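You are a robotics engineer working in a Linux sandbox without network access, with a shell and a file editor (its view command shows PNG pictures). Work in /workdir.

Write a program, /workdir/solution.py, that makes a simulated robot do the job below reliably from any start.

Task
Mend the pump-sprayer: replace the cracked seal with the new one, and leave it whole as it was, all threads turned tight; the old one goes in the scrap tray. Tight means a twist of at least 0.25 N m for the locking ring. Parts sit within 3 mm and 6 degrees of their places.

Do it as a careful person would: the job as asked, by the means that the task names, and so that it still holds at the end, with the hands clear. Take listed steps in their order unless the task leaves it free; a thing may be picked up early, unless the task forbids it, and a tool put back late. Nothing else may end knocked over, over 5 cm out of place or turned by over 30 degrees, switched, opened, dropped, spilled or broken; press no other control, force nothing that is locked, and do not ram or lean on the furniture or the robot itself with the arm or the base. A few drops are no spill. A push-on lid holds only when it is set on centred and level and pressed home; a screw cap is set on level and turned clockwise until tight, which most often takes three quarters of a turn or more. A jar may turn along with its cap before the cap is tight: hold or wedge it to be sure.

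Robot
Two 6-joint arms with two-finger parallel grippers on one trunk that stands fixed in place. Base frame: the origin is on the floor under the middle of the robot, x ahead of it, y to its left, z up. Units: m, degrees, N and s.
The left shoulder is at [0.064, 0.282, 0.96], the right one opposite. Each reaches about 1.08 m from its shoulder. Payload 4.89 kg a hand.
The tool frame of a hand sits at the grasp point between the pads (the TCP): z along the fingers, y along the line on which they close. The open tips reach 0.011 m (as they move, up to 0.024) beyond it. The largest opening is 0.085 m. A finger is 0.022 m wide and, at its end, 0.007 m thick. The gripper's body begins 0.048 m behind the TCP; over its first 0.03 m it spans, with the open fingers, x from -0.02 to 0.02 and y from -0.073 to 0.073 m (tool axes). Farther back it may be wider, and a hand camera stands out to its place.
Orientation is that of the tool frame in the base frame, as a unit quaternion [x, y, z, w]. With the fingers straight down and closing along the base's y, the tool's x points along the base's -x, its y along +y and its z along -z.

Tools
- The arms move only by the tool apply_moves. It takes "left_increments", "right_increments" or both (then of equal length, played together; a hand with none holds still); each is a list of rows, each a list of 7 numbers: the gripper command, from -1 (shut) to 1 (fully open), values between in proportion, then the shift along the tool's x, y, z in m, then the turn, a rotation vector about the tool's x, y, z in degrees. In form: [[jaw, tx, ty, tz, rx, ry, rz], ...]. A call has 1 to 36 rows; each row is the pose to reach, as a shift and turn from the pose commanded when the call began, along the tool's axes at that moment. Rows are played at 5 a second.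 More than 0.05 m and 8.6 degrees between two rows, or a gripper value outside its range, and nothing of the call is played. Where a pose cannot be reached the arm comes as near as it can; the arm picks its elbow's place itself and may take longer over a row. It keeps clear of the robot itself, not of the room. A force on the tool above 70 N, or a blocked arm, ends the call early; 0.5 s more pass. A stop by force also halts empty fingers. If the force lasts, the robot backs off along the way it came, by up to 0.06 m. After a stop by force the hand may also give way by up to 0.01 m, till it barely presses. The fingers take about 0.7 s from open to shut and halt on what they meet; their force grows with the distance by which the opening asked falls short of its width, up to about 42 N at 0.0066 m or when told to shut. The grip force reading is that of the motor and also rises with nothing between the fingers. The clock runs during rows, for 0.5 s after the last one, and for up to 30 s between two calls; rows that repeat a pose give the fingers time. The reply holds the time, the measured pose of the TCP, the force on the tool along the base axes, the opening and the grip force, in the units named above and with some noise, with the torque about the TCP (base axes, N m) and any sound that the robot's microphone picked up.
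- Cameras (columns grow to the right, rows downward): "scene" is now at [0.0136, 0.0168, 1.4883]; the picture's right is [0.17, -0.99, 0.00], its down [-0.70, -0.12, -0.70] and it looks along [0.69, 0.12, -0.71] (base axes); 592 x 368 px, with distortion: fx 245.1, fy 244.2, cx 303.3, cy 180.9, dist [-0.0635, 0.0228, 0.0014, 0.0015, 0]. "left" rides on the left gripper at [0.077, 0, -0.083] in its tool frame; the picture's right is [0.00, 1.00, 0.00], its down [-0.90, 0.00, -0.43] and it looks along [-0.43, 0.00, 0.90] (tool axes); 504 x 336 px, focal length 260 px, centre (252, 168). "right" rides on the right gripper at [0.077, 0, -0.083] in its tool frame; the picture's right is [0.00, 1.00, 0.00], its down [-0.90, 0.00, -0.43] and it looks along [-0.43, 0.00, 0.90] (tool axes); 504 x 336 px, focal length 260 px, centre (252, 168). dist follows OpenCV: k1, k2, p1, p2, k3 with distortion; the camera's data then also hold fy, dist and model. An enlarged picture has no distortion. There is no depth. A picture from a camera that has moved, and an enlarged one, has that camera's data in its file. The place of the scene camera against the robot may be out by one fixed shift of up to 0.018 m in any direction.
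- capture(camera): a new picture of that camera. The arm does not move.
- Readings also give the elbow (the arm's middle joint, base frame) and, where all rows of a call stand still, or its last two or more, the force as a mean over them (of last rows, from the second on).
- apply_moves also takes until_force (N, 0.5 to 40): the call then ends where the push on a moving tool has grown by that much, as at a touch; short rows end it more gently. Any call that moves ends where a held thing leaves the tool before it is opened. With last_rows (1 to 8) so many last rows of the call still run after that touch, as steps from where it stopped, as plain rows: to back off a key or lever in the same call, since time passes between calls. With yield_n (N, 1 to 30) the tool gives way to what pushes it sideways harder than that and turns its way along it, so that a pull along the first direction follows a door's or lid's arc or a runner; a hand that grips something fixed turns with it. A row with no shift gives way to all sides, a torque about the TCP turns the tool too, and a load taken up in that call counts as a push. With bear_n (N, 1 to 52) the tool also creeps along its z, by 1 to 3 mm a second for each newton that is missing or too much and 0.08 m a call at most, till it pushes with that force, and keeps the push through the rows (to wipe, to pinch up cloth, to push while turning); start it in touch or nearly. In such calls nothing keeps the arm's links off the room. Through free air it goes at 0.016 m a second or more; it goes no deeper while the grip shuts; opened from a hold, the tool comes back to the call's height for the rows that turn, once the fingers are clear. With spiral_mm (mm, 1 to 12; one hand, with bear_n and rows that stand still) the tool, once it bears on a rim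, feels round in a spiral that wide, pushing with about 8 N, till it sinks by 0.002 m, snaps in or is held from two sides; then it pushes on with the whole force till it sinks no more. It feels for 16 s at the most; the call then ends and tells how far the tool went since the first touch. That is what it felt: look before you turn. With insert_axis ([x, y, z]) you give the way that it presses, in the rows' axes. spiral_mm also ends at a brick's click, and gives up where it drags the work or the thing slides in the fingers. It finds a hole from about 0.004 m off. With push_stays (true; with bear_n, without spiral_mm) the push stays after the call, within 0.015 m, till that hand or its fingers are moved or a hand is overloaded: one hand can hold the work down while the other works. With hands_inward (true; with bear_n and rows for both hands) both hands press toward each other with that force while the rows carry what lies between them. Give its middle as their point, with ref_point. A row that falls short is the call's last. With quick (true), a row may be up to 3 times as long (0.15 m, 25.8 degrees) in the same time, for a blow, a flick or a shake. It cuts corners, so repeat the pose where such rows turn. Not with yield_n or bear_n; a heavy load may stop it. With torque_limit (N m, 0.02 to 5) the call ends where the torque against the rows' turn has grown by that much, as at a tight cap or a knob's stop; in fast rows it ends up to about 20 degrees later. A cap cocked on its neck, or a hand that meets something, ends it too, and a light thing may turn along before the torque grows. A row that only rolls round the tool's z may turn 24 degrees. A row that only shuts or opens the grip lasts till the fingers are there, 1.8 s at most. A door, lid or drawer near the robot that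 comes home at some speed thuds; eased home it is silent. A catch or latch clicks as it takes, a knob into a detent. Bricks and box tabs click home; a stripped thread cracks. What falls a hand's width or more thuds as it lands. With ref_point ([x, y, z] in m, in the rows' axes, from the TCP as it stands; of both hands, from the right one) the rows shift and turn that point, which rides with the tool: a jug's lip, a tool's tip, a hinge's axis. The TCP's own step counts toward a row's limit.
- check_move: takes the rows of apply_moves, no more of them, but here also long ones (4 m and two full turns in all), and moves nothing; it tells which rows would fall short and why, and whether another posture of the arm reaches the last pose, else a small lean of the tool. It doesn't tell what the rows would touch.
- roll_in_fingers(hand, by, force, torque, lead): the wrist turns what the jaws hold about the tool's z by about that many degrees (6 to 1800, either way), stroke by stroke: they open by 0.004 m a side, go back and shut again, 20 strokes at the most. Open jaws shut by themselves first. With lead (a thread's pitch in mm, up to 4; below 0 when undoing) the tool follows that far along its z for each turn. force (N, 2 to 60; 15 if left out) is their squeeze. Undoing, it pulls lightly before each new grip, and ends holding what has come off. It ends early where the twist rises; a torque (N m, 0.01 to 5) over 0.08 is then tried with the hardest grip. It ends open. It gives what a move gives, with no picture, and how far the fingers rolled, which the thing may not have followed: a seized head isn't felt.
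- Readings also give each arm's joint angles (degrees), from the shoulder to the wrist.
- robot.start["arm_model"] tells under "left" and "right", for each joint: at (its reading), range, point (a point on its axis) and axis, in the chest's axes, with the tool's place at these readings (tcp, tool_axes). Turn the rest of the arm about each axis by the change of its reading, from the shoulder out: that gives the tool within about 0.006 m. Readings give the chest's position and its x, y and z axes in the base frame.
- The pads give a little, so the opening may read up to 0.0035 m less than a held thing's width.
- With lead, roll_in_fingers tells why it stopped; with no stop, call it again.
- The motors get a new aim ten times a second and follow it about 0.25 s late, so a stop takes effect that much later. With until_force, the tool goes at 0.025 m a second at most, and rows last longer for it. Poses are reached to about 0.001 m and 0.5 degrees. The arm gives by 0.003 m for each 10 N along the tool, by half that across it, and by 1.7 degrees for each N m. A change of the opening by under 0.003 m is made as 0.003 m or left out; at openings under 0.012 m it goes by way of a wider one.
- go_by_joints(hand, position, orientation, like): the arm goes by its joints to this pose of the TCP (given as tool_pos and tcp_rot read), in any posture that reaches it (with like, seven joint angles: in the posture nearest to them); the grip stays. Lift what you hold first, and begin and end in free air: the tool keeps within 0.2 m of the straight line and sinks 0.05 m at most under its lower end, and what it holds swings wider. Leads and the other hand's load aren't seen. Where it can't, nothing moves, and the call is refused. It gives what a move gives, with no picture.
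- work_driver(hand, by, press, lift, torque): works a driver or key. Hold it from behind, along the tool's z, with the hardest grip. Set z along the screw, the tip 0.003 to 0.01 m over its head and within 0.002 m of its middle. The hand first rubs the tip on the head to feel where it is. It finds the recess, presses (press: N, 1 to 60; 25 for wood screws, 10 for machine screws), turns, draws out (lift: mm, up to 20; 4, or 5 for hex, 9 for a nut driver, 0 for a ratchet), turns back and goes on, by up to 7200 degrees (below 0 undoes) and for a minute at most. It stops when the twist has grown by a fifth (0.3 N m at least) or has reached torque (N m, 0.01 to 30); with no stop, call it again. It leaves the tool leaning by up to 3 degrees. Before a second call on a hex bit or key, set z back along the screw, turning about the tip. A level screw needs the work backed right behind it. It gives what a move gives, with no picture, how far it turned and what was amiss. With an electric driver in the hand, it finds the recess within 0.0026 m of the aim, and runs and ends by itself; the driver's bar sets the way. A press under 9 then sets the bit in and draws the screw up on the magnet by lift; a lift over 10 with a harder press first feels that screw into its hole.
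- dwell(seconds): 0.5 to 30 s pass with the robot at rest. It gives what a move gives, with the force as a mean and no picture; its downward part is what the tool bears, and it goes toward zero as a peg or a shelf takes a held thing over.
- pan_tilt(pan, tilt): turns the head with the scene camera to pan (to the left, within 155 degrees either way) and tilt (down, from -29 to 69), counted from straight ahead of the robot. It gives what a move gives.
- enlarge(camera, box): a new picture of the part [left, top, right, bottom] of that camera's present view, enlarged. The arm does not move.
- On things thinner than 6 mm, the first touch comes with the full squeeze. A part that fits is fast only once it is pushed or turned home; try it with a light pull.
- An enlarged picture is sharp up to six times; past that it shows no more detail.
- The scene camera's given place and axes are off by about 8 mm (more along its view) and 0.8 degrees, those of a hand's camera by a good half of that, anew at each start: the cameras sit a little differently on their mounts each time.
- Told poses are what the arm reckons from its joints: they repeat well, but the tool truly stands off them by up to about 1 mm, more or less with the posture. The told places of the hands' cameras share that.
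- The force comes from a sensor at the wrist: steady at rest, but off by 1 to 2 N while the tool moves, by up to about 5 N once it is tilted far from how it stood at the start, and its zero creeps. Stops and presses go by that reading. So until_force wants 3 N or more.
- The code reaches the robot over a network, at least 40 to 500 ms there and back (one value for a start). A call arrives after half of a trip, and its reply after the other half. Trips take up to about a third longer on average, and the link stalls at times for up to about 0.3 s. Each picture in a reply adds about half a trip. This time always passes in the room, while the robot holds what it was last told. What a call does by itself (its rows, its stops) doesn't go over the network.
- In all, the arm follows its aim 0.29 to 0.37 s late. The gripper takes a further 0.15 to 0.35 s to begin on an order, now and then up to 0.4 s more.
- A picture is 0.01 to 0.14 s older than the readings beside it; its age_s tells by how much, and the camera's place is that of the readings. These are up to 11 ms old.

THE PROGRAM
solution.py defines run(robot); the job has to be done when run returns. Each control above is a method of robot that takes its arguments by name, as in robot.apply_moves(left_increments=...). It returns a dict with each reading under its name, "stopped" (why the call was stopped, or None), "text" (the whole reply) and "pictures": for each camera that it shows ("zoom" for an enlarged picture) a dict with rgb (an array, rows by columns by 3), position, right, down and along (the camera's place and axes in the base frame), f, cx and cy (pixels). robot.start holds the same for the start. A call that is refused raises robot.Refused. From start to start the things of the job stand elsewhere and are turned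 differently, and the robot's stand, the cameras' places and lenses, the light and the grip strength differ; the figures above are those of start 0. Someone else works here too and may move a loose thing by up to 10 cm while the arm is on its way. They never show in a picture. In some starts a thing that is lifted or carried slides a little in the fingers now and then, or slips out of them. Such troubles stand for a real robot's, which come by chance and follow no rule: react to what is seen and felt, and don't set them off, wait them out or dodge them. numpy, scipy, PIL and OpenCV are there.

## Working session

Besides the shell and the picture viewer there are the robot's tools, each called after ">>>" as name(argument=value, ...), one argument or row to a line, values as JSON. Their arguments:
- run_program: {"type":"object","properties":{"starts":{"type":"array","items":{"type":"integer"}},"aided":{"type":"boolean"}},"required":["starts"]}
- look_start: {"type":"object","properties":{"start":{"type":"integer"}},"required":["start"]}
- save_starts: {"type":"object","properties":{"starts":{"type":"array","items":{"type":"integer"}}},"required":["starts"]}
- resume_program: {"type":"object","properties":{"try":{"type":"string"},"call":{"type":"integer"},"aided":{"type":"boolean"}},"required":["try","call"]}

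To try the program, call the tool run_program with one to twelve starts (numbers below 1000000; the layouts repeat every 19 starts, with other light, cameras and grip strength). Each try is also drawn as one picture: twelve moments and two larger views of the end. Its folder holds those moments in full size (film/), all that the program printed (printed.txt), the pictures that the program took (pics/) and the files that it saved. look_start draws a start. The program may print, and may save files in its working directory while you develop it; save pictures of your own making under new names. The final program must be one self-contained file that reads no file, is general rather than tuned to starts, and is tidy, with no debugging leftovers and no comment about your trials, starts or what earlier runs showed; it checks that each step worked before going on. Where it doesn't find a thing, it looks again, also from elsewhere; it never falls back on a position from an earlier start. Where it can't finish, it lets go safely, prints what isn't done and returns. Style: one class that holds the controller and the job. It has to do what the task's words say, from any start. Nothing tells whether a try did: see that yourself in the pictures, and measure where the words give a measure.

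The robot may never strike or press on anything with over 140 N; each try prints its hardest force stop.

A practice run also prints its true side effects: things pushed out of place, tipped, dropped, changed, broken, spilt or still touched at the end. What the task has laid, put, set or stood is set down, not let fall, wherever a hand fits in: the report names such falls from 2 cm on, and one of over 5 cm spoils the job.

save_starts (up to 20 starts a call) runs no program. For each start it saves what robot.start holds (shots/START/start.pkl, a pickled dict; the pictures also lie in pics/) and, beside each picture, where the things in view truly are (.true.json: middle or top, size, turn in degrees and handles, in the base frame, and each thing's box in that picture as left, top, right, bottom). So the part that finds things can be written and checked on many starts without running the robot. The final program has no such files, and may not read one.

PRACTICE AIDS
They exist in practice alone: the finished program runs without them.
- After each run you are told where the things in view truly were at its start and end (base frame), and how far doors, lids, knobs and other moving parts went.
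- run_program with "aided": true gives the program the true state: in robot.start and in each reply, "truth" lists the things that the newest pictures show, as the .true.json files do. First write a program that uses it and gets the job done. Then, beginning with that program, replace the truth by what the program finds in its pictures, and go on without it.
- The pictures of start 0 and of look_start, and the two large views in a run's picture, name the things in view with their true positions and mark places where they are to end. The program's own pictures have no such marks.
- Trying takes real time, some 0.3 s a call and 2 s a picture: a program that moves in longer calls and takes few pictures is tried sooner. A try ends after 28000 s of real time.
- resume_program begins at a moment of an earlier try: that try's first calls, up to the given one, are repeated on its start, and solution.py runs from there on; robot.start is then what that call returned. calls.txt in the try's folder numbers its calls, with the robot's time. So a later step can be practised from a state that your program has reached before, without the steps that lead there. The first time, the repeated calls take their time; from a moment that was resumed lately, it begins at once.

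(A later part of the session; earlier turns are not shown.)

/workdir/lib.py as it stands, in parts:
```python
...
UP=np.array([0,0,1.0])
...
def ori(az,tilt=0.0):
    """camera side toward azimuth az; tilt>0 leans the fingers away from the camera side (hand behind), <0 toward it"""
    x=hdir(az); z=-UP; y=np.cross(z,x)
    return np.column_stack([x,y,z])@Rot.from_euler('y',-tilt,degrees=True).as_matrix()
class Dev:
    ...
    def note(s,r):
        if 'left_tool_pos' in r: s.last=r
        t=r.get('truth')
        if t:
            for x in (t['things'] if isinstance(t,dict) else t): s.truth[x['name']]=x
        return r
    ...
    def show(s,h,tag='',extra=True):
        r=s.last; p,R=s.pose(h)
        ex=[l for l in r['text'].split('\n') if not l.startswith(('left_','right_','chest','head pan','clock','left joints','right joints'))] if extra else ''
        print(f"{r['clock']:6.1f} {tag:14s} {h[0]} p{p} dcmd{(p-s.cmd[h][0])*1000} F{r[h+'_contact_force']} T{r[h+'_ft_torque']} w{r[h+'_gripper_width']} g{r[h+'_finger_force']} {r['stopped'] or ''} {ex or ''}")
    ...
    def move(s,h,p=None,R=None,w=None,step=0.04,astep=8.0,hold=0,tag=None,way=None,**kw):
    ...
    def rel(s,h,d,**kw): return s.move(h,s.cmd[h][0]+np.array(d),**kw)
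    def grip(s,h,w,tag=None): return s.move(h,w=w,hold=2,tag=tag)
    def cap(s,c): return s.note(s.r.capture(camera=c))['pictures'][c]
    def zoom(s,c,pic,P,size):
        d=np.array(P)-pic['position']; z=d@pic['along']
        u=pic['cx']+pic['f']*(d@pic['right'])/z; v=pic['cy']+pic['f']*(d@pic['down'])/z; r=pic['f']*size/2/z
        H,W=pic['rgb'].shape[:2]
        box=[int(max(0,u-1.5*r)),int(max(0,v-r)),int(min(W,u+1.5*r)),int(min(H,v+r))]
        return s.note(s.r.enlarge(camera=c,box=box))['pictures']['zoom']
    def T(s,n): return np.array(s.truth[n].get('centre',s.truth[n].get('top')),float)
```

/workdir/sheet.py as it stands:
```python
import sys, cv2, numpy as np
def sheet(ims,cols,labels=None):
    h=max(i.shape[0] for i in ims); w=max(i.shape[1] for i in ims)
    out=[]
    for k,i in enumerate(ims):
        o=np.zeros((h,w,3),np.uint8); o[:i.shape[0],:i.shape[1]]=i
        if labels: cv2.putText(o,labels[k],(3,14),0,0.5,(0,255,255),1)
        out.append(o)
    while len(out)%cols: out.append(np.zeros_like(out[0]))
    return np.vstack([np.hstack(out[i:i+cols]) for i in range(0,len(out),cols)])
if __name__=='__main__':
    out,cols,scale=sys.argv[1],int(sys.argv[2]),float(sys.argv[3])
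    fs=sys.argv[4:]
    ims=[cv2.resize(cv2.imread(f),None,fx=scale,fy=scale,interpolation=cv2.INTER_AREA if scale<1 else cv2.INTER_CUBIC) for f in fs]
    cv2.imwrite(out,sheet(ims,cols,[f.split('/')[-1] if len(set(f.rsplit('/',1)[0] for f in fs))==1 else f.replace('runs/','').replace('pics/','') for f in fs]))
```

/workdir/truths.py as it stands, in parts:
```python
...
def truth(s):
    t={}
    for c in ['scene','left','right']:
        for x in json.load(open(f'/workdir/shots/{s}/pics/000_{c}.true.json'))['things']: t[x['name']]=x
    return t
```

>>> resume_program(
  try="010_start0",
  call=146,
  aided=true,
)

```text
start 0: the program ran to its end; ended at 322 s after 55 calls; force stops 0; side effects: ps tank is still touched; picture: runs/011_start0/film.png
truly, at the start (base frame, m): pump sprayer tank middle [0.627, 0.055, 0.985], turned -60.0 degrees; new seal middle [0.535, 0.038, 0.917], turned 116.0 degrees; pump barrel middle [0.625, 0.058, 1.036], turned -60.0 degrees; pump plunger middle [0.625, 0.058, 1.069], turned -60.0 degrees; locking ring middle [0.625, 0.058, 1.061], turned -60.0 degrees; scrap top [0.411, 0.131, 0.914], turned -67.0 degrees; parts block middle [0.497, 0.257, 0.935], turned -45.0 degrees; scrap tray middle [0.411, 0.131, 0.922], turned -67.0 degrees; leaflet middle [0.766, 0.321, 1.043], turned -41.0 degrees
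truly, at the end (base frame, m): pump sprayer tank middle [0.626, 0.054, 0.985], turned -59.0 degrees; new seal middle [0.623, 0.057, 1.061], turned 75.0 degrees; pump barrel middle [0.516, 0.277, 0.967], turned 8.0 degrees; pump plunger middle [0.477, 0.237, 0.964], turned -60.0 degrees; locking ring middle [0.744, 0.099, 0.925], turned -96.0 degrees; cracked seal middle [0.413, 0.127, 0.921], turned -8.0 degrees; scrap top [0.41, 0.131, 0.914], turned -67.0 degrees; parts block middle [0.496, 0.256, 0.935], turned -45.0 degrees; scrap tray middle [0.41, 0.131, 0.922], turned -67.0 degrees; leaflet middle [0.766, 0.321, 1.043], turned -41.0 degrees
truly, parts that move: sink unit cupboard door turns from 0 (shut) to 94 (open) degrees: 0 at the start, 0 to 0 on the way, 0 at the end
  0.0587 1.0826] dcmd[-0.5931  0.1372  4.8735] F[0.7, -0.4, 11.2] T[0.13, 0.02, -0.02] w0.0391 g3.8  
 291.1 down           l p[0.6211 0.0588 1.0825] dcmd[-0.4931  0.2372  5.7735] F[0.8, -0.6, 12.7] T[0.16, 0.08, -0.03] w0.0396 g4.9  
{'name': 'new seal', 'centre': [0.623, 0.057, 1.061], 'size': [0.045, 0.045, 0.014], 'yaw': 75.0, 'tilt': 0, 'foot_top_z': [1.054, 1.068]}
 294.4 open           l p[0.621  0.0589 1.0828] dcmd[-0.5931  0.3372  6.0735] F[0.2, 0.2, 0.3] T[-0.02, 0.04, 0.0] w0.0547 g0.1  
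{'name': 'new seal', 'centre': [0.623, 0.057, 1.061], 'size': [0.045, 0.045, 0.014], 'yaw': 75.0, 'tilt': 0, 'foot_top_z': [1.054, 1.068]}
 300.8 press          l p[0.6238 0.0569 1.0955] dcmd[-0.5 -0.1  0.5] F[0.1, -0.3, 1.0] T[0.03, 0.02, -0.01] w0.0299 g0.0  
 302.2 press          l p[0.6238 0.0572 1.0944] dcmd[-0.5  0.2  0.4] F[0.6, -0.4, 0.9] T[0.04, 0.09, 0.02] w0.0299 g0.1  
 303.7 press          l p[0.624  0.057  1.0934] dcmd[-0.3  0.   0.4] F[0.2, -0.1, 0.6] T[0.0, 0.05, 0.01] w0.0299 g0.0  
 305.1 press          l p[0.6237 0.0571 1.0924] dcmd[-0.6  0.1  0.4] F[0.4, -0.4, 0.6] T[0.05, 0.06, -0.01] w0.0299 g0.1  
 306.6 press          l p[0.6239 0.057  1.0913] dcmd[-0.4  0.   0.3] F[0.4, -0.5, 0.6] T[0.06, 0.07, 0.0] w0.0299 g0.0  
 308.1 press          l p[0.6236 0.057  1.0909] dcmd[-0.7  0.   0.9] F[0.4, 0.0, 1.8] T[-0.01, 0.05, 0.0] w0.0299 g0.1  
 309.5 press          l p[0.6236 0.057  1.0909] dcmd[-0.7  0.   1.9] F[0.6, 0.2, 3.1] T[-0.04, 0.09, -0.01] w0.0299 g0.0  
 311.0 press          l p[0.6236 0.0571 1.0908] dcmd[-0.7  0.1  2.8] F[0.6, 0.2, 5.7] T[-0.06, 0.13, -0.02] w0.0299 g0.5  
 312.4 press          l p[0.6236 0.0571 1.0908] dcmd[-0.7  0.1  3.8] F[-0.1, 0.1, 7.2] T[-0.03, 0.1, 0.01] w0.0299 g0.3  
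 313.9 press          l p[0.6235 0.057  1.0908] dcmd[-0.8  0.   4.8] F[-0.1, 0.3, 9.6] T[-0.03, 0.15, 0.01] w0.0299 g0.2  
 315.4 press          l p[0.6235 0.057  1.0908] dcmd[-0.8  0.   5.8] F[-0.1, 0.9, 11.6] T[-0.1, 0.21, -0.06] w0.0299 g0.2  
 316.9 press          l p[0.6235 0.057  1.0908] dcmd[-0.8  0.   6.8] F[0.5, 0.6, 13.0] T[-0.04, 0.26, -0.02] w0.0304 g1.2  
 318.3 press          l p[0.6234 0.0569 1.0908] dcmd[-0.9 -0.1  7.8] F[0.2, 0.7, 15.5] T[-0.01, 0.27, -0.08] w0.0304 g1.3  
 319.8 press          l p[0.6234 0.0569 1.0907] dcmd[-0.9 -0.1  8.7] F[0.1, 0.8, 17.3] T[-0.02, 0.28, -0.05] w0.0304 g2.0  
{'name': 'new seal', 'centre': [0.623, 0.057, 1.061], 'size': [0.045, 0.045, 0.014], 'yaw': 75.0, 'tilt': 0, 'foot_top_z': [1.054, 1.068]}
```

```bash
cd /workdir; cat runs/011_start0/printed.txt | cut -c1-160 | head -24; python3 sheet.py tmp/a.png 4 0.75 $(ls runs/011_start0/pics/*zoom.png | tail -7); tail -1 runs/011_start0/calls.txt
```

```text
 255.2 down           l p[0.5323 0.0379 0.9385] dcmd[0.3574 0.5499 0.7735] F[0.0, -0.2, 0.4] T[0.02, 0.02, 0.0] w0.0584 g0.2  
 257.0 grip           l p[0.5322 0.0379 0.9385] dcmd[0.2574 0.5499 0.7735] F[0.2, 0.0, 0.7] T[0.0, 0.05, -0.01] w0.0465 g0.1  
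 258.5 grip           l p[0.5322 0.0379 0.9385] dcmd[0.2574 0.5499 0.7735] F[0.2, -0.1, 0.8] T[0.01, 0.06, 0.0] w0.0437 g0.0  
 260.0 grip           l p[0.532  0.0379 0.9388] dcmd[0.0574 0.5499 1.0735] F[-0.3, -0.1, 3.0] T[0.04, -0.02, -0.01] w0.0389 g2.0  
 262.9 up             l p[0.5347 0.0386 1.1207] dcmd[-0.3  0.6  0.7] F[-0.3, -0.3, -0.1] T[0.05, -0.03, -0.01] w0.0389 g2.0  
{'name': 'new seal', 'centre': [0.624, 0.057, 1.068], 'size': [0.045, 0.045, 0.014], 'yaw': 75.0, 'tilt': 1, 'foot_top_z': [1.061, 1.076]} {'name': 'pump spraye
 269.2 down           l p[0.6214 0.0585 1.0927] dcmd[-0.1931 -0.0628  0.9735] F[0.6, 0.0, 0.2] T[0.0, 0.12, 0.0] w0.0389 g2.1  
 270.6 down           l p[0.6217 0.0585 1.0915] dcmd[ 0.1069 -0.0628  0.7735] F[0.7, 0.0, 0.4] T[0.0, 0.13, 0.0] w0.0389 g2.3  
 272.1 down           l p[0.6215 0.0585 1.0903] dcmd[-0.0931 -0.0628  0.5735] F[0.4, 0.0, -0.2] T[0.01, 0.08, 0.01] w0.0389 g1.0  
 273.6 down           l p[0.6214 0.0583 1.0897] dcmd[-0.1931 -0.2628  0.9735] F[0.5, 0.0, 0.3] T[0.0, 0.09, -0.01] w0.0389 g2.4  
 275.0 down           l p[0.6216 0.0583 1.0885] dcmd[ 0.0069 -0.2628  0.7735] F[0.3, 0.4, 0.5] T[-0.05, 0.08, -0.02] w0.0389 g2.0  
 276.5 down           l p[0.6217 0.0584 1.0874] dcmd[ 0.1069 -0.1628  0.6735] F[0.5, 0.1, 0.3] T[-0.01, 0.09, -0.01] w0.0389 g1.8  
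 277.9 down           l p[0.6216 0.0584 1.0867] dcmd[ 0.0069 -0.1628  0.9735] F[0.5, 0.2, 0.8] T[-0.04, 0.09, -0.01] w0.0389 g2.0  
 279.4 down           l p[0.6214 0.0584 1.0861] dcmd[-0.1931 -0.1628  1.3735] F[0.7, -0.4, 2.7] T[0.04, 0.09, 0.0] w0.0389 g2.3  
 280.9 down           l p[0.6213 0.0585 1.0843] dcmd[-0.2931 -0.0628  0.5735] F[0.2, 0.5, 1.8] T[-0.02, 0.09, -0.01] w0.0389 g1.9  
 282.3 down           l p[0.6213 0.0585 1.0841] dcmd[-0.2931 -0.0628  1.3735] F[0.8, 0.1, 2.6] T[-0.06, 0.09, -0.02] w0.0389 g1.9  
 283.8 down           l p[0.6212 0.0587 1.0831] dcmd[-0.3931  0.1372  1.3735] F[0.5, 0.2, 3.3] T[-0.03, 0.07, -0.01] w0.0389 g3.0  
 285.3 down           l p[0.6211 0.0587 1.083 ] dcmd[-0.4931  0.1372  2.2735] F[0.9, -0.2, 5.0] T[0.05, 0.04, -0.04] w0.0389 g2.7  
 286.7 down           l p[0.6211 0.0587 1.0829] dcmd[-0.4931  0.1372  3.1735] F[0.8, -0.1, 7.2] T[0.06, 0.04, -0.04] w0.0389 g3.1  
 288.2 down           l p[0.6211 0.0587 1.0828] dcmd[-0.4931  0.1372  4.0735] F[0.2, -0.7, 9.6] T[0.15, 0.0, 0.0] w0.0391 g3.1  
 289.7 down           l p[0.621  0.0587 1.0826] dcmd[-0.5931  0.1372  4.8735] F[0.7, -0.4, 11.2] T[0.13, 0.02, -0.02] w0.0391 g3.8  
 291.1 down           l p[0.6211 0.0588 1.0825] dcmd[-0.4931  0.2372  5.7735] F[0.8, -0.6, 12.7] T[0.16, 0.08, -0.03] w0.0396 g4.9  
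{'name': 'new seal', 'centre': [0.623, 0.057, 1.061], 'size': [0.045, 0.045, 0.014], 'yaw': 75.0, 'tilt': 0, 'foot_top_z': [1.054, 1.068]}
 294.4 open           l p[0.621  0.0589 1.0828] dcmd[-0.5931  0.3372  6.0735] F[0.2, 0.2, 0.3] T[-0.02, 0.04, 0.0] w0.0547 g0.1  
201 322.1 s enlarge
```

View /workdir/tmp/a.png

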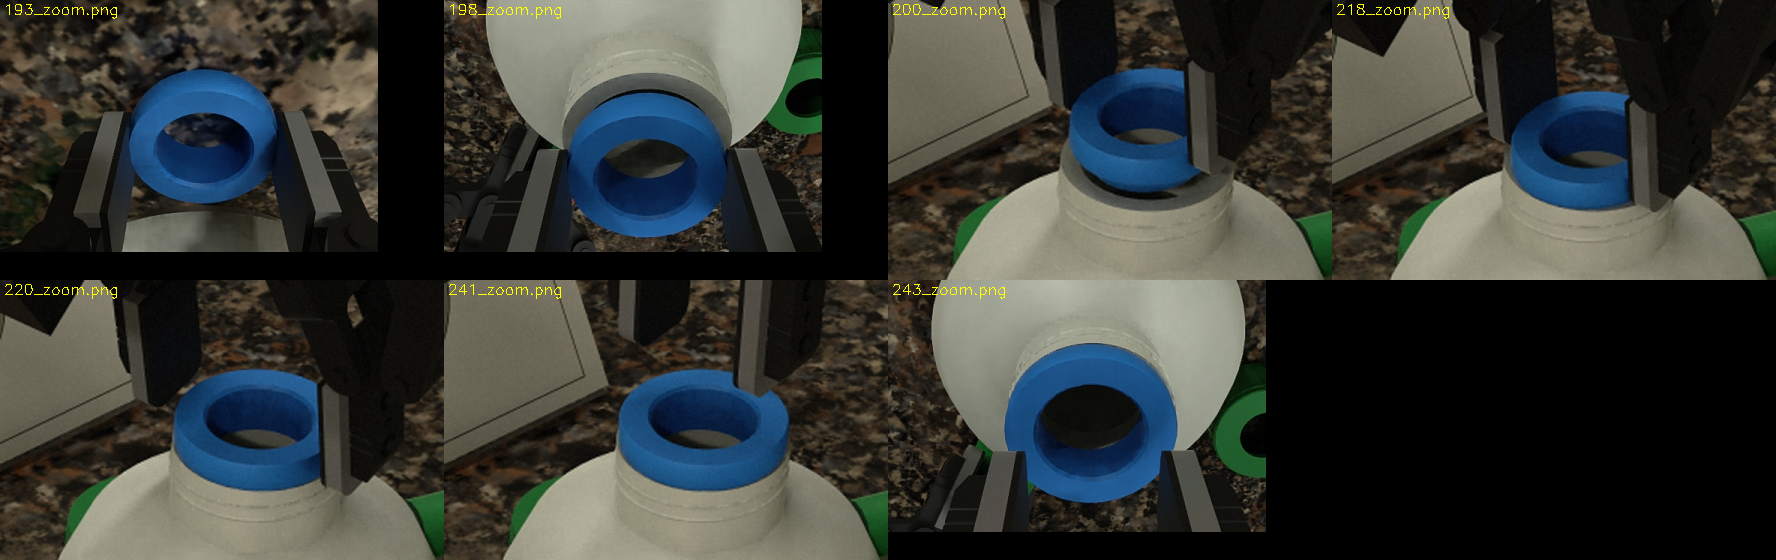

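```bash
cd /workdir; cat > e8.py <<'EOF'
def run(robot):
    d=Dev(robot)
    ax=np.array([.6238,.057,0])
    B=np.array([.516,.277,0])
    d.move('left',ax+UP*1.15,w=0.05)
    d.move('left',B+UP*1.15,ori(225))
    d.move('left',B+UP*1.029,hold=2,step=0.02)
    d.grip('left',0,'grip')
    d.move('left',B+UP*1.10,step=0.015); d.move('left',B+UP*1.21)
    d.move('left',ax+UP*1.21,ori(150))
    d.move('left',ax+UP*1.19,hold=2)
    q=d.cap('left'); d.zoom('left',q,ax+UP*1.07,0.07); print(d.truth['pump barrel'])
    d.move('left',ax+UP*1.09,step=0.005,until_force=4,tag='in')
    print(d.truth['pump barrel'])
    d.grip('left',0.05)
    d.move('left',ax+UP*1.15); 
    P=np.array([.744,.099,0])
    d.move('left',P+UP*1.15,ori(100),w=0.075); d.move('left',P+UP*0.96); d.move('left',P+UP*0.934,step=0.01,hold=2)
    d.grip('left',0,'grip')
    d.move('left',P+UP*1.13); d.move('left',ax+UP*1.13,ori(150));d.move('left',ax+UP*1.12,ori(270),hold=2)
    q=d.cap('left'); d.zoom('left',q,ax+UP*1.09,0.08); print(d.truth['pump barrel'],d.truth['locking ring'])
    d.move('left',ax+UP*1.06,step=0.003,until_force=4,tag='on')
    d.cap('left'); print(d.truth['locking ring'])
    z=d.cmd['left'][0][2]-0.0015; tot=0; az=270
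    for k in range(4):
        for i in range(9):
            az-=30; z-=0.004*30/360; tot+=30
            r=d.move('left',ax+UP*z,ori(az),astep=6,hold=2,tag=f'tot{tot}',torque_limit=0.4)
            if r['stopped']: break
        d.cap('left'); print(d.truth['locking ring'])
        if r['stopped']: break
        d.grip('left',0.07)
        d.move('left',way=[(ax+UP*z,ori(135)),(ax+UP*z,ori(270))],hold=1); az=270
        d.grip('left',0,'grip')
    d.note(robot.dwell(seconds=1)); d.show('left')
EOF
cat lib.py e8.py > solution.py
```

```text
(no output)
```

>>> resume_program(
  try="011_start0",
  call=201,
  aided=true,
)

```text
start 0: the program ran to its end; ended at 484 s after 72 calls; force stops 0; side effects: ps ring is still touched; ps tank is still touched; picture: runs/012_start0/film.png
truly, at the start (base frame, m): pump sprayer tank middle [0.627, 0.055, 0.985], turned -60.0 degrees; new seal middle [0.535, 0.038, 0.917], turned 116.0 degrees; pump barrel middle [0.625, 0.058, 1.036], turned -60.0 degrees; pump plunger middle [0.625, 0.058, 1.069], turned -60.0 degrees; locking ring middle [0.625, 0.058, 1.061], turned -60.0 degrees; scrap top [0.411, 0.131, 0.914], turned -67.0 degrees; parts block middle [0.497, 0.257, 0.935], turned -45.0 degrees; scrap tray middle [0.411, 0.131, 0.922], turned -67.0 degrees; leaflet middle [0.766, 0.321, 1.043], turned -41.0 degrees
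truly, at the end (base frame, m): pump sprayer tank middle [0.624, 0.052, 0.985], turned -57.0 degrees; new seal middle [0.622, 0.056, 1.061], turned 77.0 degrees; pump barrel middle [0.622, 0.055, 1.036], turned -64.0 degrees; pump plunger middle [0.477, 0.237, 0.964], turned -60.0 degrees; locking ring middle [0.622, 0.056, 1.061], turned 156.0 degrees; cracked seal middle [0.413, 0.127, 0.921], turned -8.0 degrees; scrap top [0.41, 0.131, 0.914], turned -67.0 degrees; parts block middle [0.496, 0.256, 0.935], turned -45.0 degrees; scrap tray middle [0.41, 0.131, 0.922], turned -67.0 degrees; leaflet middle [0.766, 0.321, 1.043], turned -41.0 degrees
truly, parts that move: sink unit cupboard door turns from 0 (shut) to 94 (open) degrees: 0 at the start, 0 to 0 on the way, 0 at the end
  0.3  0.7] F[0.7, 0.2, 0.2] T[-0.02, 0.11, 0.01] w0.0552 g41.3  
 443.4 tot660         l p[0.6234 0.0573 1.0777] dcmd[-0.4     0.3     0.7333] F[1.2, 0.2, -0.1] T[-0.03, 0.12, 0.03] w0.0552 g41.3  
 446.0 tot690         l p[0.6235 0.0571 1.0774] dcmd[-0.3     0.1     0.7667] F[1.3, 1.5, -0.1] T[-0.04, 0.11, 0.02] w0.0552 g41.9  
 448.3 tot720         l p[0.6237 0.0574 1.077 ] dcmd[-0.1  0.4  0.7] F[0.4, 0.2, 0.4] T[-0.01, 0.03, 0.01] w0.0552 g41.0  
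 450.5 tot750         l p[0.6236 0.0574 1.0767] dcmd[-0.2     0.4     0.7333] F[3.4, -0.3, -0.2] T[0.22, 0.09, 0.01] w0.0552 g41.2  
 452.8 tot780         l p[0.6239 0.0574 1.0764] dcmd[0.1    0.4    0.7667] F[0.7, 0.2, -0.1] T[0.01, 0.09, 0.01] w0.0552 g41.3  
 455.1 tot810         l p[0.6238 0.0575 1.0762] dcmd[0.  0.5 0.9] F[1.1, -0.2, -0.5] T[0.22, 0.06, 0.05] w0.0552 g41.4  
{'name': 'locking ring', 'centre': [0.624, 0.057, 1.063], 'size': [0.057, 0.057, 0.03], 'yaw': -15.0, 'tilt': 0, 'foot_top_z': [1.048, 1.078]}
 467.2 grip           l p[0.6236 0.0573 1.0764] dcmd[-0.2  0.3  1.1] F[0.1, 0.5, -0.4] T[-0.12, -0.19, 0.0] w0.0552 g41.8  
 469.4 tot840         l p[0.6236 0.0574 1.0761] dcmd[-0.2     0.4     1.1333] F[0.1, -0.2, 0.1] T[0.05, 0.16, 0.02] w0.0552 g41.0  
 471.7 tot870         l p[0.6237 0.0572 1.0759] dcmd[-0.1     0.2     1.2667] F[-0.8, 0.5, 0.6] T[-0.08, 0.06, 0.02] w0.0552 g41.1  
 473.9 tot900         l p[0.6238 0.0572 1.0755] dcmd[0.  0.2 1.2] F[-0.6, 0.1, 0.3] T[-0.02, 0.06, 0.0] w0.0552 g41.5  
 476.2 tot930         l p[0.6238 0.0573 1.0751] dcmd[0.     0.3    1.1333] F[-0.2, 0.2, 0.2] T[0.02, 0.1, 0.02] w0.0552 g41.3  
 478.5 tot960         l p[0.6236 0.0573 1.0749] dcmd[-0.2     0.3     1.2667] F[-0.7, 0.2, 1.0] T[-0.03, 0.32, 0.02] w0.0552 g41.3  
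 480.8 tot990         l p[0.6234 0.0572 1.0746] dcmd[-0.4  0.2  1.3] F[1.4, -0.1, 0.0] T[-0.08, 0.19, 0.04] w0.0552 g41.2  
 482.1 tot1020        l p[0.6227 0.0561 1.0744] dcmd[-1.1    -0.9     1.4333] F[-3.0, -2.8, -0.1] T[0.05, 0.09, -0.97] w0.0552 g41.4 stopped in row 4 (left hand): the torque grew by the amount asked; the commanded pose is now the measured one ['stopped in row 4 (left hand): the torque grew by the amount asked; the commanded pose is now the measured one']
{'name': 'locking ring', 'centre': [0.622, 0.056, 1.061], 'size': [0.057, 0.057, 0.03], 'yaw': 156.0, 'tilt': 0, 'foot_top_z': [1.046, 1.076]}
 484.1                l p[0.6225 0.0562 1.0744] dcmd[-0.2  0.1  0. ] F[-2.5, -3.1, 0.6] T[0.18, 0.42, -0.53] w0.0552 g41.0
```

```bash
cd /workdir; cat runs/012_start0/printed.txt | cut -c1-260 | head -30;  tail -1 runs/012_start0/calls.txt
```

```text
 331.7 grip           l p[0.5164 0.2772 1.0294] dcmd[0.4 0.2 0.4] F[0.3, -0.1, 0.5] T[-0.02, 0.04, 0.01] w0.0269 g41.7  
{'name': 'pump barrel', 'centre': [0.623, 0.057, 1.128], 'size': [0.043, 0.043, 0.104], 'yaw': -66.0, 'tilt': 0, 'foot_top_z': [1.076, 1.18]}
 345.0 in             l p[0.624  0.0576 1.0982] dcmd[0.2 0.6 8.2] F[0.2, -0.3, 0.8] T[0.04, -0.04, 0.0] w0.0269 g41.7 stopped in row 20 (left hand): the force on the tool changed by as much as was asked; the commanded pose now lies on the row's line, as far al
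{'name': 'pump barrel', 'centre': [0.624, 0.057, 1.036], 'size': [0.043, 0.043, 0.104], 'yaw': -67.0, 'tilt': 0, 'foot_top_z': [0.984, 1.088]}
 356.1 grip           l p[0.7446 0.0995 0.9343] dcmd[0.6 0.5 0.3] F[0.3, -0.6, 0.3] T[0.08, 0.05, 0.0] w0.0552 g41.2  
{'name': 'pump barrel', 'centre': [0.624, 0.057, 1.036], 'size': [0.043, 0.043, 0.104], 'yaw': -67.0, 'tilt': 0, 'foot_top_z': [0.984, 1.088]} {'name': 'locking ring', 'centre': [0.624, 0.056, 1.111], 'size': [0.057, 0.057, 0.03], 'yaw': 74.0, 'tilt': 1, 'foot
 368.6 on             l p[0.6239 0.0566 1.0858] dcmd[ 0.1 -0.4 25.8] F[0.2, -0.3, 0.8] T[0.05, 0.0, 0.01] w0.0552 g40.8 stopped in row 14 (left hand): the force on the tool changed by as much as was asked; the commanded pose now lies on the row's line, as far 
{'name': 'locking ring', 'centre': [0.624, 0.056, 1.077], 'size': [0.057, 0.057, 0.03], 'yaw': 74.0, 'tilt': 1, 'foot_top_z': [1.061, 1.092]}
 371.2 tot30          l p[0.6233 0.0567 1.0841] dcmd[-0.5    -0.3     0.1333] F[0.4, 0.6, -0.3] T[0.02, 0.1, -0.01] w0.0552 g41.4  
 373.5 tot60          l p[0.6237 0.0569 1.0839] dcmd[-0.1    -0.1     0.2667] F[0.4, 0.1, -0.3] T[0.0, 0.06, -0.02] w0.0552 g42.2  
 375.8 tot90          l p[0.6237 0.0569 1.0837] dcmd[-0.1 -0.1  0.4] F[0.5, -0.1, -0.1] T[0.0, 0.07, 0.0] w0.0552 g41.4  
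 378.0 tot120         l p[0.6236 0.057  1.0833] dcmd[-0.2     0.      0.3333] F[0.1, -0.5, -0.3] T[0.06, 0.0, -0.01] w0.0552 g41.3  
 380.3 tot150         l p[0.6236 0.0569 1.0832] dcmd[-0.2    -0.1     0.5667] F[0.0, -0.2, -0.5] T[0.03, 0.0, -0.02] w0.0552 g41.2  
 382.6 tot180         l p[0.6236 0.0569 1.0824] dcmd[-0.2 -0.1  0.1] F[0.8, 0.0, -0.5] T[-0.01, 0.12, -0.01] w0.0552 g41.3  
 384.8 tot210         l p[0.6236 0.0569 1.0823] dcmd[-0.2    -0.1     0.3333] F[0.3, 0.3, -0.7] T[-0.04, 0.04, 0.01] w0.0552 g41.4  
 387.1 tot240         l p[0.6235 0.057  1.0819] dcmd[-0.3     0.      0.2667] F[0.5, 0.7, -0.4] T[-0.11, 0.08, -0.01] w0.0552 g41.4  
 389.3 tot270         l p[0.6238 0.057  1.0816] dcmd[0.  0.  0.3] F[0.5, -0.1, -0.3] T[0.01, 0.07, 0.0] w0.0552 g41.7  
{'name': 'locking ring', 'centre': [0.624, 0.057, 1.073], 'size': [0.057, 0.057, 0.03], 'yaw': 165.0, 'tilt': 0, 'foot_top_z': [1.057, 1.088]}
 401.4 grip           l p[0.624  0.0572 1.0817] dcmd[0.2 0.2 0.4] F[0.3, 0.2, -0.3] T[-0.04, 0.01, -0.01] w0.0552 g41.7  
 403.7 tot300         l p[0.624  0.0573 1.0814] dcmd[0.2    0.3    0.4333] F[0.2, -0.1, -0.1] T[0.01, 0.05, 0.02] w0.0552 g41.6  
 406.0 tot330         l p[0.6239 0.0574 1.0811] dcmd[0.1    0.4    0.4667] F[0.4, -0.3, -0.3] T[0.06, 0.05, 0.02] w0.0552 g41.8  
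 408.2 tot360         l p[0.6237 0.0573 1.0806] dcmd[-0.1  0.3  0.3] F[0.4, 1.4, 0.0] T[0.02, 0.05, 0.03] w0.0552 g41.7  
 410.5 tot390         l p[0.6233 0.0574 1.0803] dcmd[-0.5     0.4     0.3333] F[-0.3, 0.7, 0.8] T[-0.05, 0.29, -0.04] w0.0552 g41.7  
 412.8 tot420         l p[0.6234 0.0575 1.0801] dcmd[-0.4     0.5     0.4667] F[-1.0, 0.3, 0.2] T[0.04, 0.07, -0.01] w0.0552 g41.3  
 415.0 tot450         l p[0.6239 0.0575 1.0799] dcmd[0.1 0.5 0.6] F[2.6, 1.6, -0.2] T[0.32, 0.36, 0.0] w0.0552 g41.6  
 417.3 tot480         l p[0.6237 0.0574 1.0796] dcmd[-0.1     0.4     0.6333] F[1.5, 2.3, -0.2] T[0.49, 0.78, 0.03] w0.0552 g41.7  
 419.6 tot510         l p[0.6239 0.0577 1.0792] dcmd[0.1    0.7    0.5667] F[3.0, -0.7, -0.3] T[0.12, 0.13, -0.04] w0.0552 g40.8  
 421.8 tot540         l p[0.6241 0.0575 1.0788] dcmd[0.3 0.5 0.5] F[1.7, -0.7, 0.1] T[0.59, 0.2, -0.06] w0.0552 g41.4  
{'name': 'locking ring', 'centre': [0.624, 0.057, 1.066], 'size': [0.057, 0.057, 0.03], 'yaw': -104.0, 'tilt': 0, 'foot_top_z': [1.051, 1.081]}
 434.4 grip           l p[0.6237 0.0572 1.0791] dcmd[-0.1  0.2  0.8] F[0.3, 0.5, 0.2] T[-0.07, 0.02, 0.0] w0.0552 g40.7  
273 484.1 s dwell
```

```bash
cd /workdir; tail -7 runs/012_start0/calls.txt | tr '\n' ';'; cat > e9.py <<'EOF'
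def run(robot):
    d=Dev(robot)
    p,R=d.cmd['left']; az=np.degrees(np.arctan2(R[1,0],R[0,0]))
    for i in range(30):
        az-=2
        d.move('left',None,ori(az),hold=2,tag=f'{i*2+2}')
        if d.last['left_ft_torque'][2]>0.6: break
    d.note(robot.dwell(seconds=2)); d.show('left')
    d.grip('left',0.07,'open')
    d.grip('right',0.06,'open')
    d.rel('right',-d.cmd['right'][1][:,2]*0.08)
    d.grip('left',0,'grip')
    for i in range(3): d.rel('left',[0,0,0.004],hold=4,tag='lift')
    d.cap('left'); print(d.truth['pump sprayer tank'])
    print(d.last['text'][-400:])
    d.move('left',None,ori(az+60),hold=2,tag='turn')
    d.cap('left'); print(d.truth['pump sprayer tank'],d.truth['locking ring'])
    sc=d.cap('scene'); d.zoom('scene',sc,d.cmd['left'][0]+UP*0.06,0.3)
EOF
cat lib.py e9.py > solution.py
```

```text
267 473.9 s apply_moves;268 476.2 s apply_moves;269 478.5 s apply_moves;270 480.8 s apply_moves;271 482.1 s apply_moves;272 482.3 s capture;273 484.1 s dwell;
```

>>> resume_program(
  try="012_start0",
  call=270,
  aided=true,
)

```text
start 0: the program ran to its end; ended at 510 s after 19 calls; force stops 0; side effects: ps ring is still touched; picture: runs/013_start0/film.png
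truly, at the start (base frame, m): pump sprayer tank middle [0.627, 0.055, 0.985], turned -60.0 degrees; new seal middle [0.535, 0.038, 0.917], turned 116.0 degrees; pump barrel middle [0.625, 0.058, 1.036], turned -60.0 degrees; pump plunger middle [0.625, 0.058, 1.069], turned -60.0 degrees; locking ring middle [0.625, 0.058, 1.061], turned -60.0 degrees; scrap top [0.411, 0.131, 0.914], turned -67.0 degrees; parts block middle [0.497, 0.257, 0.935], turned -45.0 degrees; scrap tray middle [0.411, 0.131, 0.922], turned -67.0 degrees; leaflet middle [0.766, 0.321, 1.043], turned -41.0 degrees
truly, at the end (base frame, m): pump sprayer tank middle [0.626, 0.058, 0.996], turned 0.0 degrees; pump barrel middle [0.623, 0.057, 1.047], turned -9.0 degrees; pump plunger middle [0.477, 0.237, 0.964], turned -60.0 degrees; locking ring middle [0.623, 0.057, 1.072], turned -146.0 degrees; cracked seal middle [0.413, 0.127, 0.921], turned -8.0 degrees; scrap top [0.41, 0.131, 0.914], turned -67.0 degrees; parts block middle [0.496, 0.256, 0.935], turned -45.0 degrees; scrap tray middle [0.41, 0.131, 0.922], turned -67.0 degrees; leaflet middle [0.766, 0.321, 1.043], turned -41.0 degrees
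0. 0. 0.] F[1.3, 0.2, 0.5] T[-0.09, 0.49, 0.05] w0.0552 g41.3  
 483.7 4              l p[0.6232 0.0569 1.0745] dcmd[ 0.  -0.3  0. ] F[1.6, 2.4, -0.4] T[-0.11, 0.2, 0.17] w0.0552 g41.2  
 485.1 6              l p[0.6234 0.0573 1.0744] dcmd[ 0.2  0.1 -0.1] F[0.8, -0.4, 1.6] T[0.29, 0.72, 0.28] w0.0552 g41.5  
 486.6 8              l p[0.6234 0.0572 1.0744] dcmd[ 0.2  0.  -0.1] F[1.9, -0.7, -0.2] T[-0.18, -0.11, 0.38] w0.0552 g41.6  
 488.1 10             l p[0.6236 0.0574 1.0744] dcmd[ 0.4  0.2 -0.1] F[1.6, 0.4, 0.0] T[-0.17, -0.11, 0.52] w0.0552 g41.1  
 489.5 12             l p[0.6242 0.0575 1.0746] dcmd[1.  0.3 0.1] F[3.2, 0.1, 0.8] T[0.27, 0.68, 0.7] w0.0552 g41.6  
 492.2                l p[0.6242 0.0576 1.0746] dcmd[1.  0.4 0.1] F[1.8, 1.2, 1.4] T[0.21, 0.41, 0.47] w0.0552 g41.2  
 494.1 open           l p[0.6237 0.057  1.0745] dcmd[ 0.5 -0.2  0. ] F[0.3, 0.6, -0.4] T[-0.1, 0.05, -0.01] w0.0699 g0.1  
 496.4 open           r p[ 0.6773 -0.0321  0.9875] dcmd[ 0.3  0.1 -0.4] F[-1.1, 0.3, 0.2] T[-0.09, 0.0, -0.15] w0.06 g0.1  
 499.7 grip           l p[0.6244 0.0568 1.0746] dcmd[ 1.2 -0.4  0.1] F[1.2, 0.2, -0.1] T[-0.06, 0.09, 0.01] w0.0552 g41.3  
 501.6 lift           l p[0.6236 0.0571 1.0772] dcmd[ 0.4 -0.1 -1.3] F[0.5, 0.1, -4.0] T[0.02, 0.1, -0.01] w0.0552 g40.2  
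 503.4 lift           l p[0.6236 0.057  1.0826] dcmd[ 0.4 -0.2  0.1] F[0.3, -0.1, -4.3] T[0.03, 0.06, -0.01] w0.0552 g41.0  
 505.3 lift           l p[0.6237 0.0571 1.0864] dcmd[ 0.5 -0.1 -0.1] F[0.6, 0.2, -4.1] T[0.01, 0.11, -0.01] w0.0552 g40.7  
{'name': 'pump sprayer tank', 'centre': [0.626, 0.055, 0.997], 'size': [0.222, 0.11, 0.15], 'yaw': -60.0, 'tilt': 0, 'foot_top_z': [0.921, 1.072]}
.21, 0.47]
right_ft_torque: [-0.09, -0.02, -0.17]
right_gripper_width: 0.06
right_finger_force: 0.0
right_joint angles: [2.0, 41.7, 0.0, 55.6, 63.3, 43.7, -132.9]
right_elbow: [0.3419, -0.4028, 1.277]
left joints allow a turn about the tool's z of: [90.0, -250.0]
chest position: [0.0, 0.0001, 0.9601]
chest axes: [[1.0, 0.0, -0.0001], [0.0, 1.0, 0.0], [0.0001, 0.0, 1.0]]
head pan, tilt: [9.6, 45.4]
 508.7 turn           l p[0.6242 0.0574 1.086 ] dcmd[ 1.   0.2 -0.5] F[0.4, -0.1, -4.2] T[0.01, 0.08, 0.01] w0.0552 g40.4  
{'name': 'pump sprayer tank', 'centre': [0.628, 0.058, 0.996], 'size': [0.222, 0.11, 0.15], 'yaw': 0.0, 'tilt': 1, 'foot_top_z': [0.92, 1.072]} {'name': 'locking ring', 'centre': [0.624, 0.058, 1.072], 'size': [0.057, 0.057, 0.03], 'yaw': -146.0, 'tilt': 1, 'foot_top_z': [1.057, 1.088]}
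```

```bash
cd /workdir; cat runs/013_start0/printed.txt | cut -c1-140 | head -14
```

```text
 482.2 2              l p[0.6232 0.0572 1.0745] dcmd[0. 0. 0.] F[1.3, 0.2, 0.5] T[-0.09, 0.49, 0.05] w0.0552 g41.3  
 483.7 4              l p[0.6232 0.0569 1.0745] dcmd[ 0.  -0.3  0. ] F[1.6, 2.4, -0.4] T[-0.11, 0.2, 0.17] w0.0552 g41.2  
 485.1 6              l p[0.6234 0.0573 1.0744] dcmd[ 0.2  0.1 -0.1] F[0.8, -0.4, 1.6] T[0.29, 0.72, 0.28] w0.0552 g41.5  
 486.6 8              l p[0.6234 0.0572 1.0744] dcmd[ 0.2  0.  -0.1] F[1.9, -0.7, -0.2] T[-0.18, -0.11, 0.38] w0.0552 g41.6  
 488.1 10             l p[0.6236 0.0574 1.0744] dcmd[ 0.4  0.2 -0.1] F[1.6, 0.4, 0.0] T[-0.17, -0.11, 0.52] w0.0552 g41.1  
 489.5 12             l p[0.6242 0.0575 1.0746] dcmd[1.  0.3 0.1] F[3.2, 0.1, 0.8] T[0.27, 0.68, 0.7] w0.0552 g41.6  
 492.2                l p[0.6242 0.0576 1.0746] dcmd[1.  0.4 0.1] F[1.8, 1.2, 1.4] T[0.21, 0.41, 0.47] w0.0552 g41.2  
 494.1 open           l p[0.6237 0.057  1.0745] dcmd[ 0.5 -0.2  0. ] F[0.3, 0.6, -0.4] T[-0.1, 0.05, -0.01] w0.0699 g0.1  
 496.4 open           r p[ 0.6773 -0.0321  0.9875] dcmd[ 0.3  0.1 -0.4] F[-1.1, 0.3, 0.2] T[-0.09, 0.0, -0.15] w0.06 g0.1  
 499.7 grip           l p[0.6244 0.0568 1.0746] dcmd[ 1.2 -0.4  0.1] F[1.2, 0.2, -0.1] T[-0.06, 0.09, 0.01] w0.0552 g41.3  
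 501.6 lift           l p[0.6236 0.0571 1.0772] dcmd[ 0.4 -0.1 -1.3] F[0.5, 0.1, -4.0] T[0.02, 0.1, -0.01] w0.0552 g40.2  
 503.4 lift           l p[0.6236 0.057  1.0826] dcmd[ 0.4 -0.2  0.1] F[0.3, -0.1, -4.3] T[0.03, 0.06, -0.01] w0.0552 g41.0  
 505.3 lift           l p[0.6237 0.0571 1.0864] dcmd[ 0.5 -0.1 -0.1] F[0.6, 0.2, -4.1] T[0.01, 0.11, -0.01] w0.0552 g40.7  
{'name': 'pump sprayer tank', 'centre': [0.626, 0.055, 0.997], 'size': [0.222, 0.11, 0.15], 'yaw': -60.0, 'tilt': 0, 'foot_top_z': [0.921, 1
```

```bash
cd /workdir; cat > e10.py <<'EOF'
def run(robot):
    d=Dev(robot)
    base={'left':np.array([.06,.42,0]),'right':np.array([.06,-.42,0])}
    park={'left':np.array([.36,.42,1.30]),'right':np.array([.36,-.42,1.30])}
    for h in park: d.move(h,park[h],ori(180))
    d.cap('scene')
    c=d.T('locking ring'); c[2]=0
    log=[]
    for h in('right','left'):
        v=c-base[h]; dist=np.linalg.norm(v); a=np.degrees(np.arctan2(v[1],v[0])); v/=dist
        P=base[h]+v*min(dist,0.64)
        for dr,z,da,t in((0,1.27,-75,0),(0,1.27,0,0),(0,1.27,75,0),(-0.14,1.25,0,-25),(-0.2,1.22,0,20)):
            d.move(h,P+v*dr+UP*z,ori(a+180+da,t),hold=2)
            r=d.last; pic=d.cap(h)
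            log.append((h,pic,{k:x for k,x in r.items() if k!='pictures'},d.cmd[h]))
        d.move(h,park[h],ori(180))
    pickle.dump((log,d.truth,robot.start['arm_model']),open('survey.pkl','wb'))
EOF
cat lib.py e10.py > solution.py
```

```text
(no output)
```

>>> run_program(
  starts=[3,7,8,13,14,17],
  aided=true,
)

```text
start 3: the program ran to its end; ended at 43 s after 25 calls; force stops 0; side effects: none; picture: runs/014_start3/film.png
truly, at the start (base frame, m): pump sprayer tank middle [0.624, -0.054, 0.985], turned 14.0 degrees; new seal middle [0.649, -0.105, 0.92], turned 150.0 degrees; pump barrel middle [0.621, -0.055, 1.036], turned 14.0 degrees; pump plunger middle [0.62, -0.054, 1.069], turned 17.0 degrees; locking ring middle [0.621, -0.055, 1.061], turned 14.0 degrees; scrap top [0.4, 0.054, 0.914], turned -28.0 degrees; scrap tray middle [0.4, 0.054, 0.922], turned -28.0 degrees; parts block middle [0.497, 0.186, 0.935], turned -45.0 degrees
truly, at the end (base frame, m): pump sprayer tank middle [0.624, -0.054, 0.985], turned 14.0 degrees; new seal middle [0.649, -0.105, 0.92], turned 150.0 degrees; pump barrel middle [0.621, -0.055, 1.036], turned 14.0 degrees; pump plunger middle [0.62, -0.054, 1.069], turned 17.0 degrees; locking ring middle [0.621, -0.055, 1.061], turned 14.0 degrees; scrap top [0.4, 0.054, 0.914], turned -28.0 degrees

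start 7: the program ran to its end; ended at 45 s after 25 calls; force stops 0; side effects: none; picture: runs/014_start7/film.png
truly, at the start (base frame, m): pump sprayer tank middle [0.601, 0.062, 0.986], turned -6.0 degrees; new seal middle [0.536, 0.031, 0.917], turned 132.0 degrees; pump barrel middle [0.598, 0.063, 1.037], turned -6.0 degrees; pump plunger middle [0.6, 0.063, 1.07], turned -5.0 degrees; locking ring middle [0.599, 0.063, 1.062], turned -6.0 degrees; scrap top [0.329, 0.184, 0.914], turned -48.0 degrees; parts block middle [0.426, 0.257, 0.935], turned -45.0 degrees; scrap tray middle [0.329, 0.184, 0.922], turned -48.0 degrees
truly, at the end (base frame, m): pump sprayer tank middle [0.601, 0.062, 0.986], turned -6.0 degrees; new seal middle [0.536, 0.031, 0.917], turned 132.0 degrees; pump barrel middle [0.598, 0.063, 1.037], turned -6.0 degrees; pump plunger middle [0.6, 0.063, 1.07], turned -5.0 degrees; locking ring middle [0.599, 0.063, 1.062], turned -6.0 degrees; scrap top [0.329, 0.184, 0.914], turned -48.0 degrees; parts block middle [0.426, 0.257, 0.935], turned -45.0 degrees

start 8: the program ran to its end; ended at 49 s after 25 calls; force stops 0; side effects: none; picture: runs/014_start8/film.png
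truly, at the start (base frame, m): pump sprayer tank middle [0.602, 0.027, 0.985], turned -43.0 degrees; new seal middle [0.59, -0.058, 0.917], turned 157.0 degrees; pump barrel middle [0.599, 0.029, 1.036], turned -43.0 degrees; pump plunger middle [0.599, 0.029, 1.069], turned -43.0 degrees; locking ring middle [0.599, 0.029, 1.061], turned -43.0 degrees; scrap top [0.405, 0.014, 0.914], turned -44.0 degrees; scrap tray middle [0.405, 0.014, 0.922], turned -44.0 degrees; parts block middle [0.426, 0.257, 0.935], turned -45.0 degrees
truly, at the end (base frame, m): pump sprayer tank middle [0.602, 0.027, 0.985], turned -43.0 degrees; new seal middle [0.59, -0.058, 0.917], turned 157.0 degrees; pump barrel middle [0.599, 0.029, 1.036], turned -43.0 degrees; pump plunger middle [0.599, 0.029, 1.069], turned -43.0 degrees; locking ring middle [0.599, 0.029, 1.061], turned -43.0 degrees; scrap top [0.405, 0.014, 0.914], turned -44.0 degrees; parts block middle [0.426, 0.257, 0.935], turned -45.0 degrees

start 13: the program ran to its end; ended at 43 s after 25 calls; force stops 0; side effects: none; picture: runs/014_start13/film.png
truly, at the start (base frame, m): pump sprayer tank middle [0.82, -0.142, 0.985], turned -29.0 degrees; new seal middle [0.74, -0.132, 0.917], turned 127.0 degrees; pump barrel middle [0.816, -0.14, 1.036], turned -29.0 degrees; pump plunger middle [0.816, -0.14, 1.069], turned -29.0 degrees; locking ring middle [0.816, -0.14, 1.061], turned -29.0 degrees; scrap top [0.652, 0.066, 0.914], turned -44.0 degrees; parts block middle [0.603, 0.151, 0.935], turned -45.0 degrees; scrap tray middle [0.652, 0.066, 0.922], turned -44.0 degrees
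truly, at the end (base frame, m): pump sprayer tank middle [0.82, -0.142, 0.985], turned -29.0 degrees; new seal middle [0.74, -0.132, 0.917], turned 127.0 degrees; pump barrel middle [0.816, -0.14, 1.036], turned -29.0 degrees; pump plunger middle [0.816, -0.14, 1.069], turned -29.0 degrees; locking ring middle [0.816, -0.14, 1.061], turned -29.0 degrees; scrap top [0.652, 0.066, 0.914], turned -44.0 degrees

start 14: the program ran to its end; ended at 40 s after 25 calls; force stops 0; side effects: none; picture: runs/014_start14/film.png
truly, at the start (base frame, m): pump sprayer tank middle [0.575, -0.014, 0.985], turned -99.0 degrees; new seal middle [0.444, -0.168, 0.917], turned 112.0 degrees; pump barrel middle [0.576, -0.01, 1.036], turned -98.0 degrees; pump plunger middle [0.576, -0.01, 1.069], turned -99.0 degrees; locking ring middle [0.576, -0.01, 1.061], turned -99.0 degrees; scrap top [0.454, 0.216, 0.914], turned -106.0 degrees; scrap tray middle [0.454, 0.216, 0.922], turned -106.0 degrees
truly, at the end (base frame, m): pump sprayer tank middle [0.575, -0.014, 0.985], turned -99.0 degrees; new seal middle [0.444, -0.168, 0.917], turned 112.0 degrees; pump barrel middle [0.576, -0.01, 1.036], turned -98.0 degrees; pump plunger middle [0.576, -0.01, 1.069], turned -99.0 degrees; locking ring middle [0.576, -0.01, 1.061], turned -99.0 degrees; scrap top [0.454, 0.216, 0.914], turned -106.0 degrees; scrap tray middle [0.454, 0.216, 0.922], turned -106.0 degrees

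start 17: the program ran to its end; ended at 48 s after 25 calls; force stops 0; side effects: none; picture: runs/014_start17/film.png
truly, at the start (base frame, m): pump sprayer tank middle [0.646, -0.129, 0.985], turned -10.0 degrees; new seal middle [0.59, -0.135, 0.92], turned 149.0 degrees; pump barrel middle [0.642, -0.129, 1.036], turned -10.0 degrees; pump plunger middle [0.643, -0.129, 1.069], turned -10.0 degrees; locking ring middle [0.642, -0.129, 1.061], turned -10.0 degrees; scrap top [0.389, 0.066, 0.914], turned -62.0 degrees; scrap tray middle [0.389, 0.066, 0.922], turned -62.0 degrees; parts block middle [0.462, 0.221, 0.935], turned -45.0 degrees
truly, at the end (base frame, m): pump sprayer tank middle [0.646, -0.129, 0.985], turned -10.0 degrees; new seal middle [0.59, -0.135, 0.92], turned 149.0 degrees; pump barrel middle [0.642, -0.129, 1.036], turned -10.0 degrees; pump plunger middle [0.643, -0.129, 1.069], turned -10.0 degrees; locking ring middle [0.642, -0.129, 1.061], turned -10.0 degrees; scrap top [0.389, 0.066, 0.914], turned -62.0 degrees; parts block middle [0.462, 0.221, 0.935], turned -45.0 degrees
```

```bash
cd /workdir; ls runs runs/*start13; python3 sheet.py tmp/a.png 4 0.8 $(ls runs/*_start13/pics/*.png | grep -v 000_)
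```

```text
runs:
002_start16
004_start0
005_start0
006_start0
007_start0
008_start0
009_start0
010_start0
011_start0
012_start0
013_start0
014_start13
014_start14
014_start17
014_start3
014_start7
014_start8

runs/014_start13:
calls.txt
film
film.png
pics
printed.txt
solution.py
survey.pkl
```

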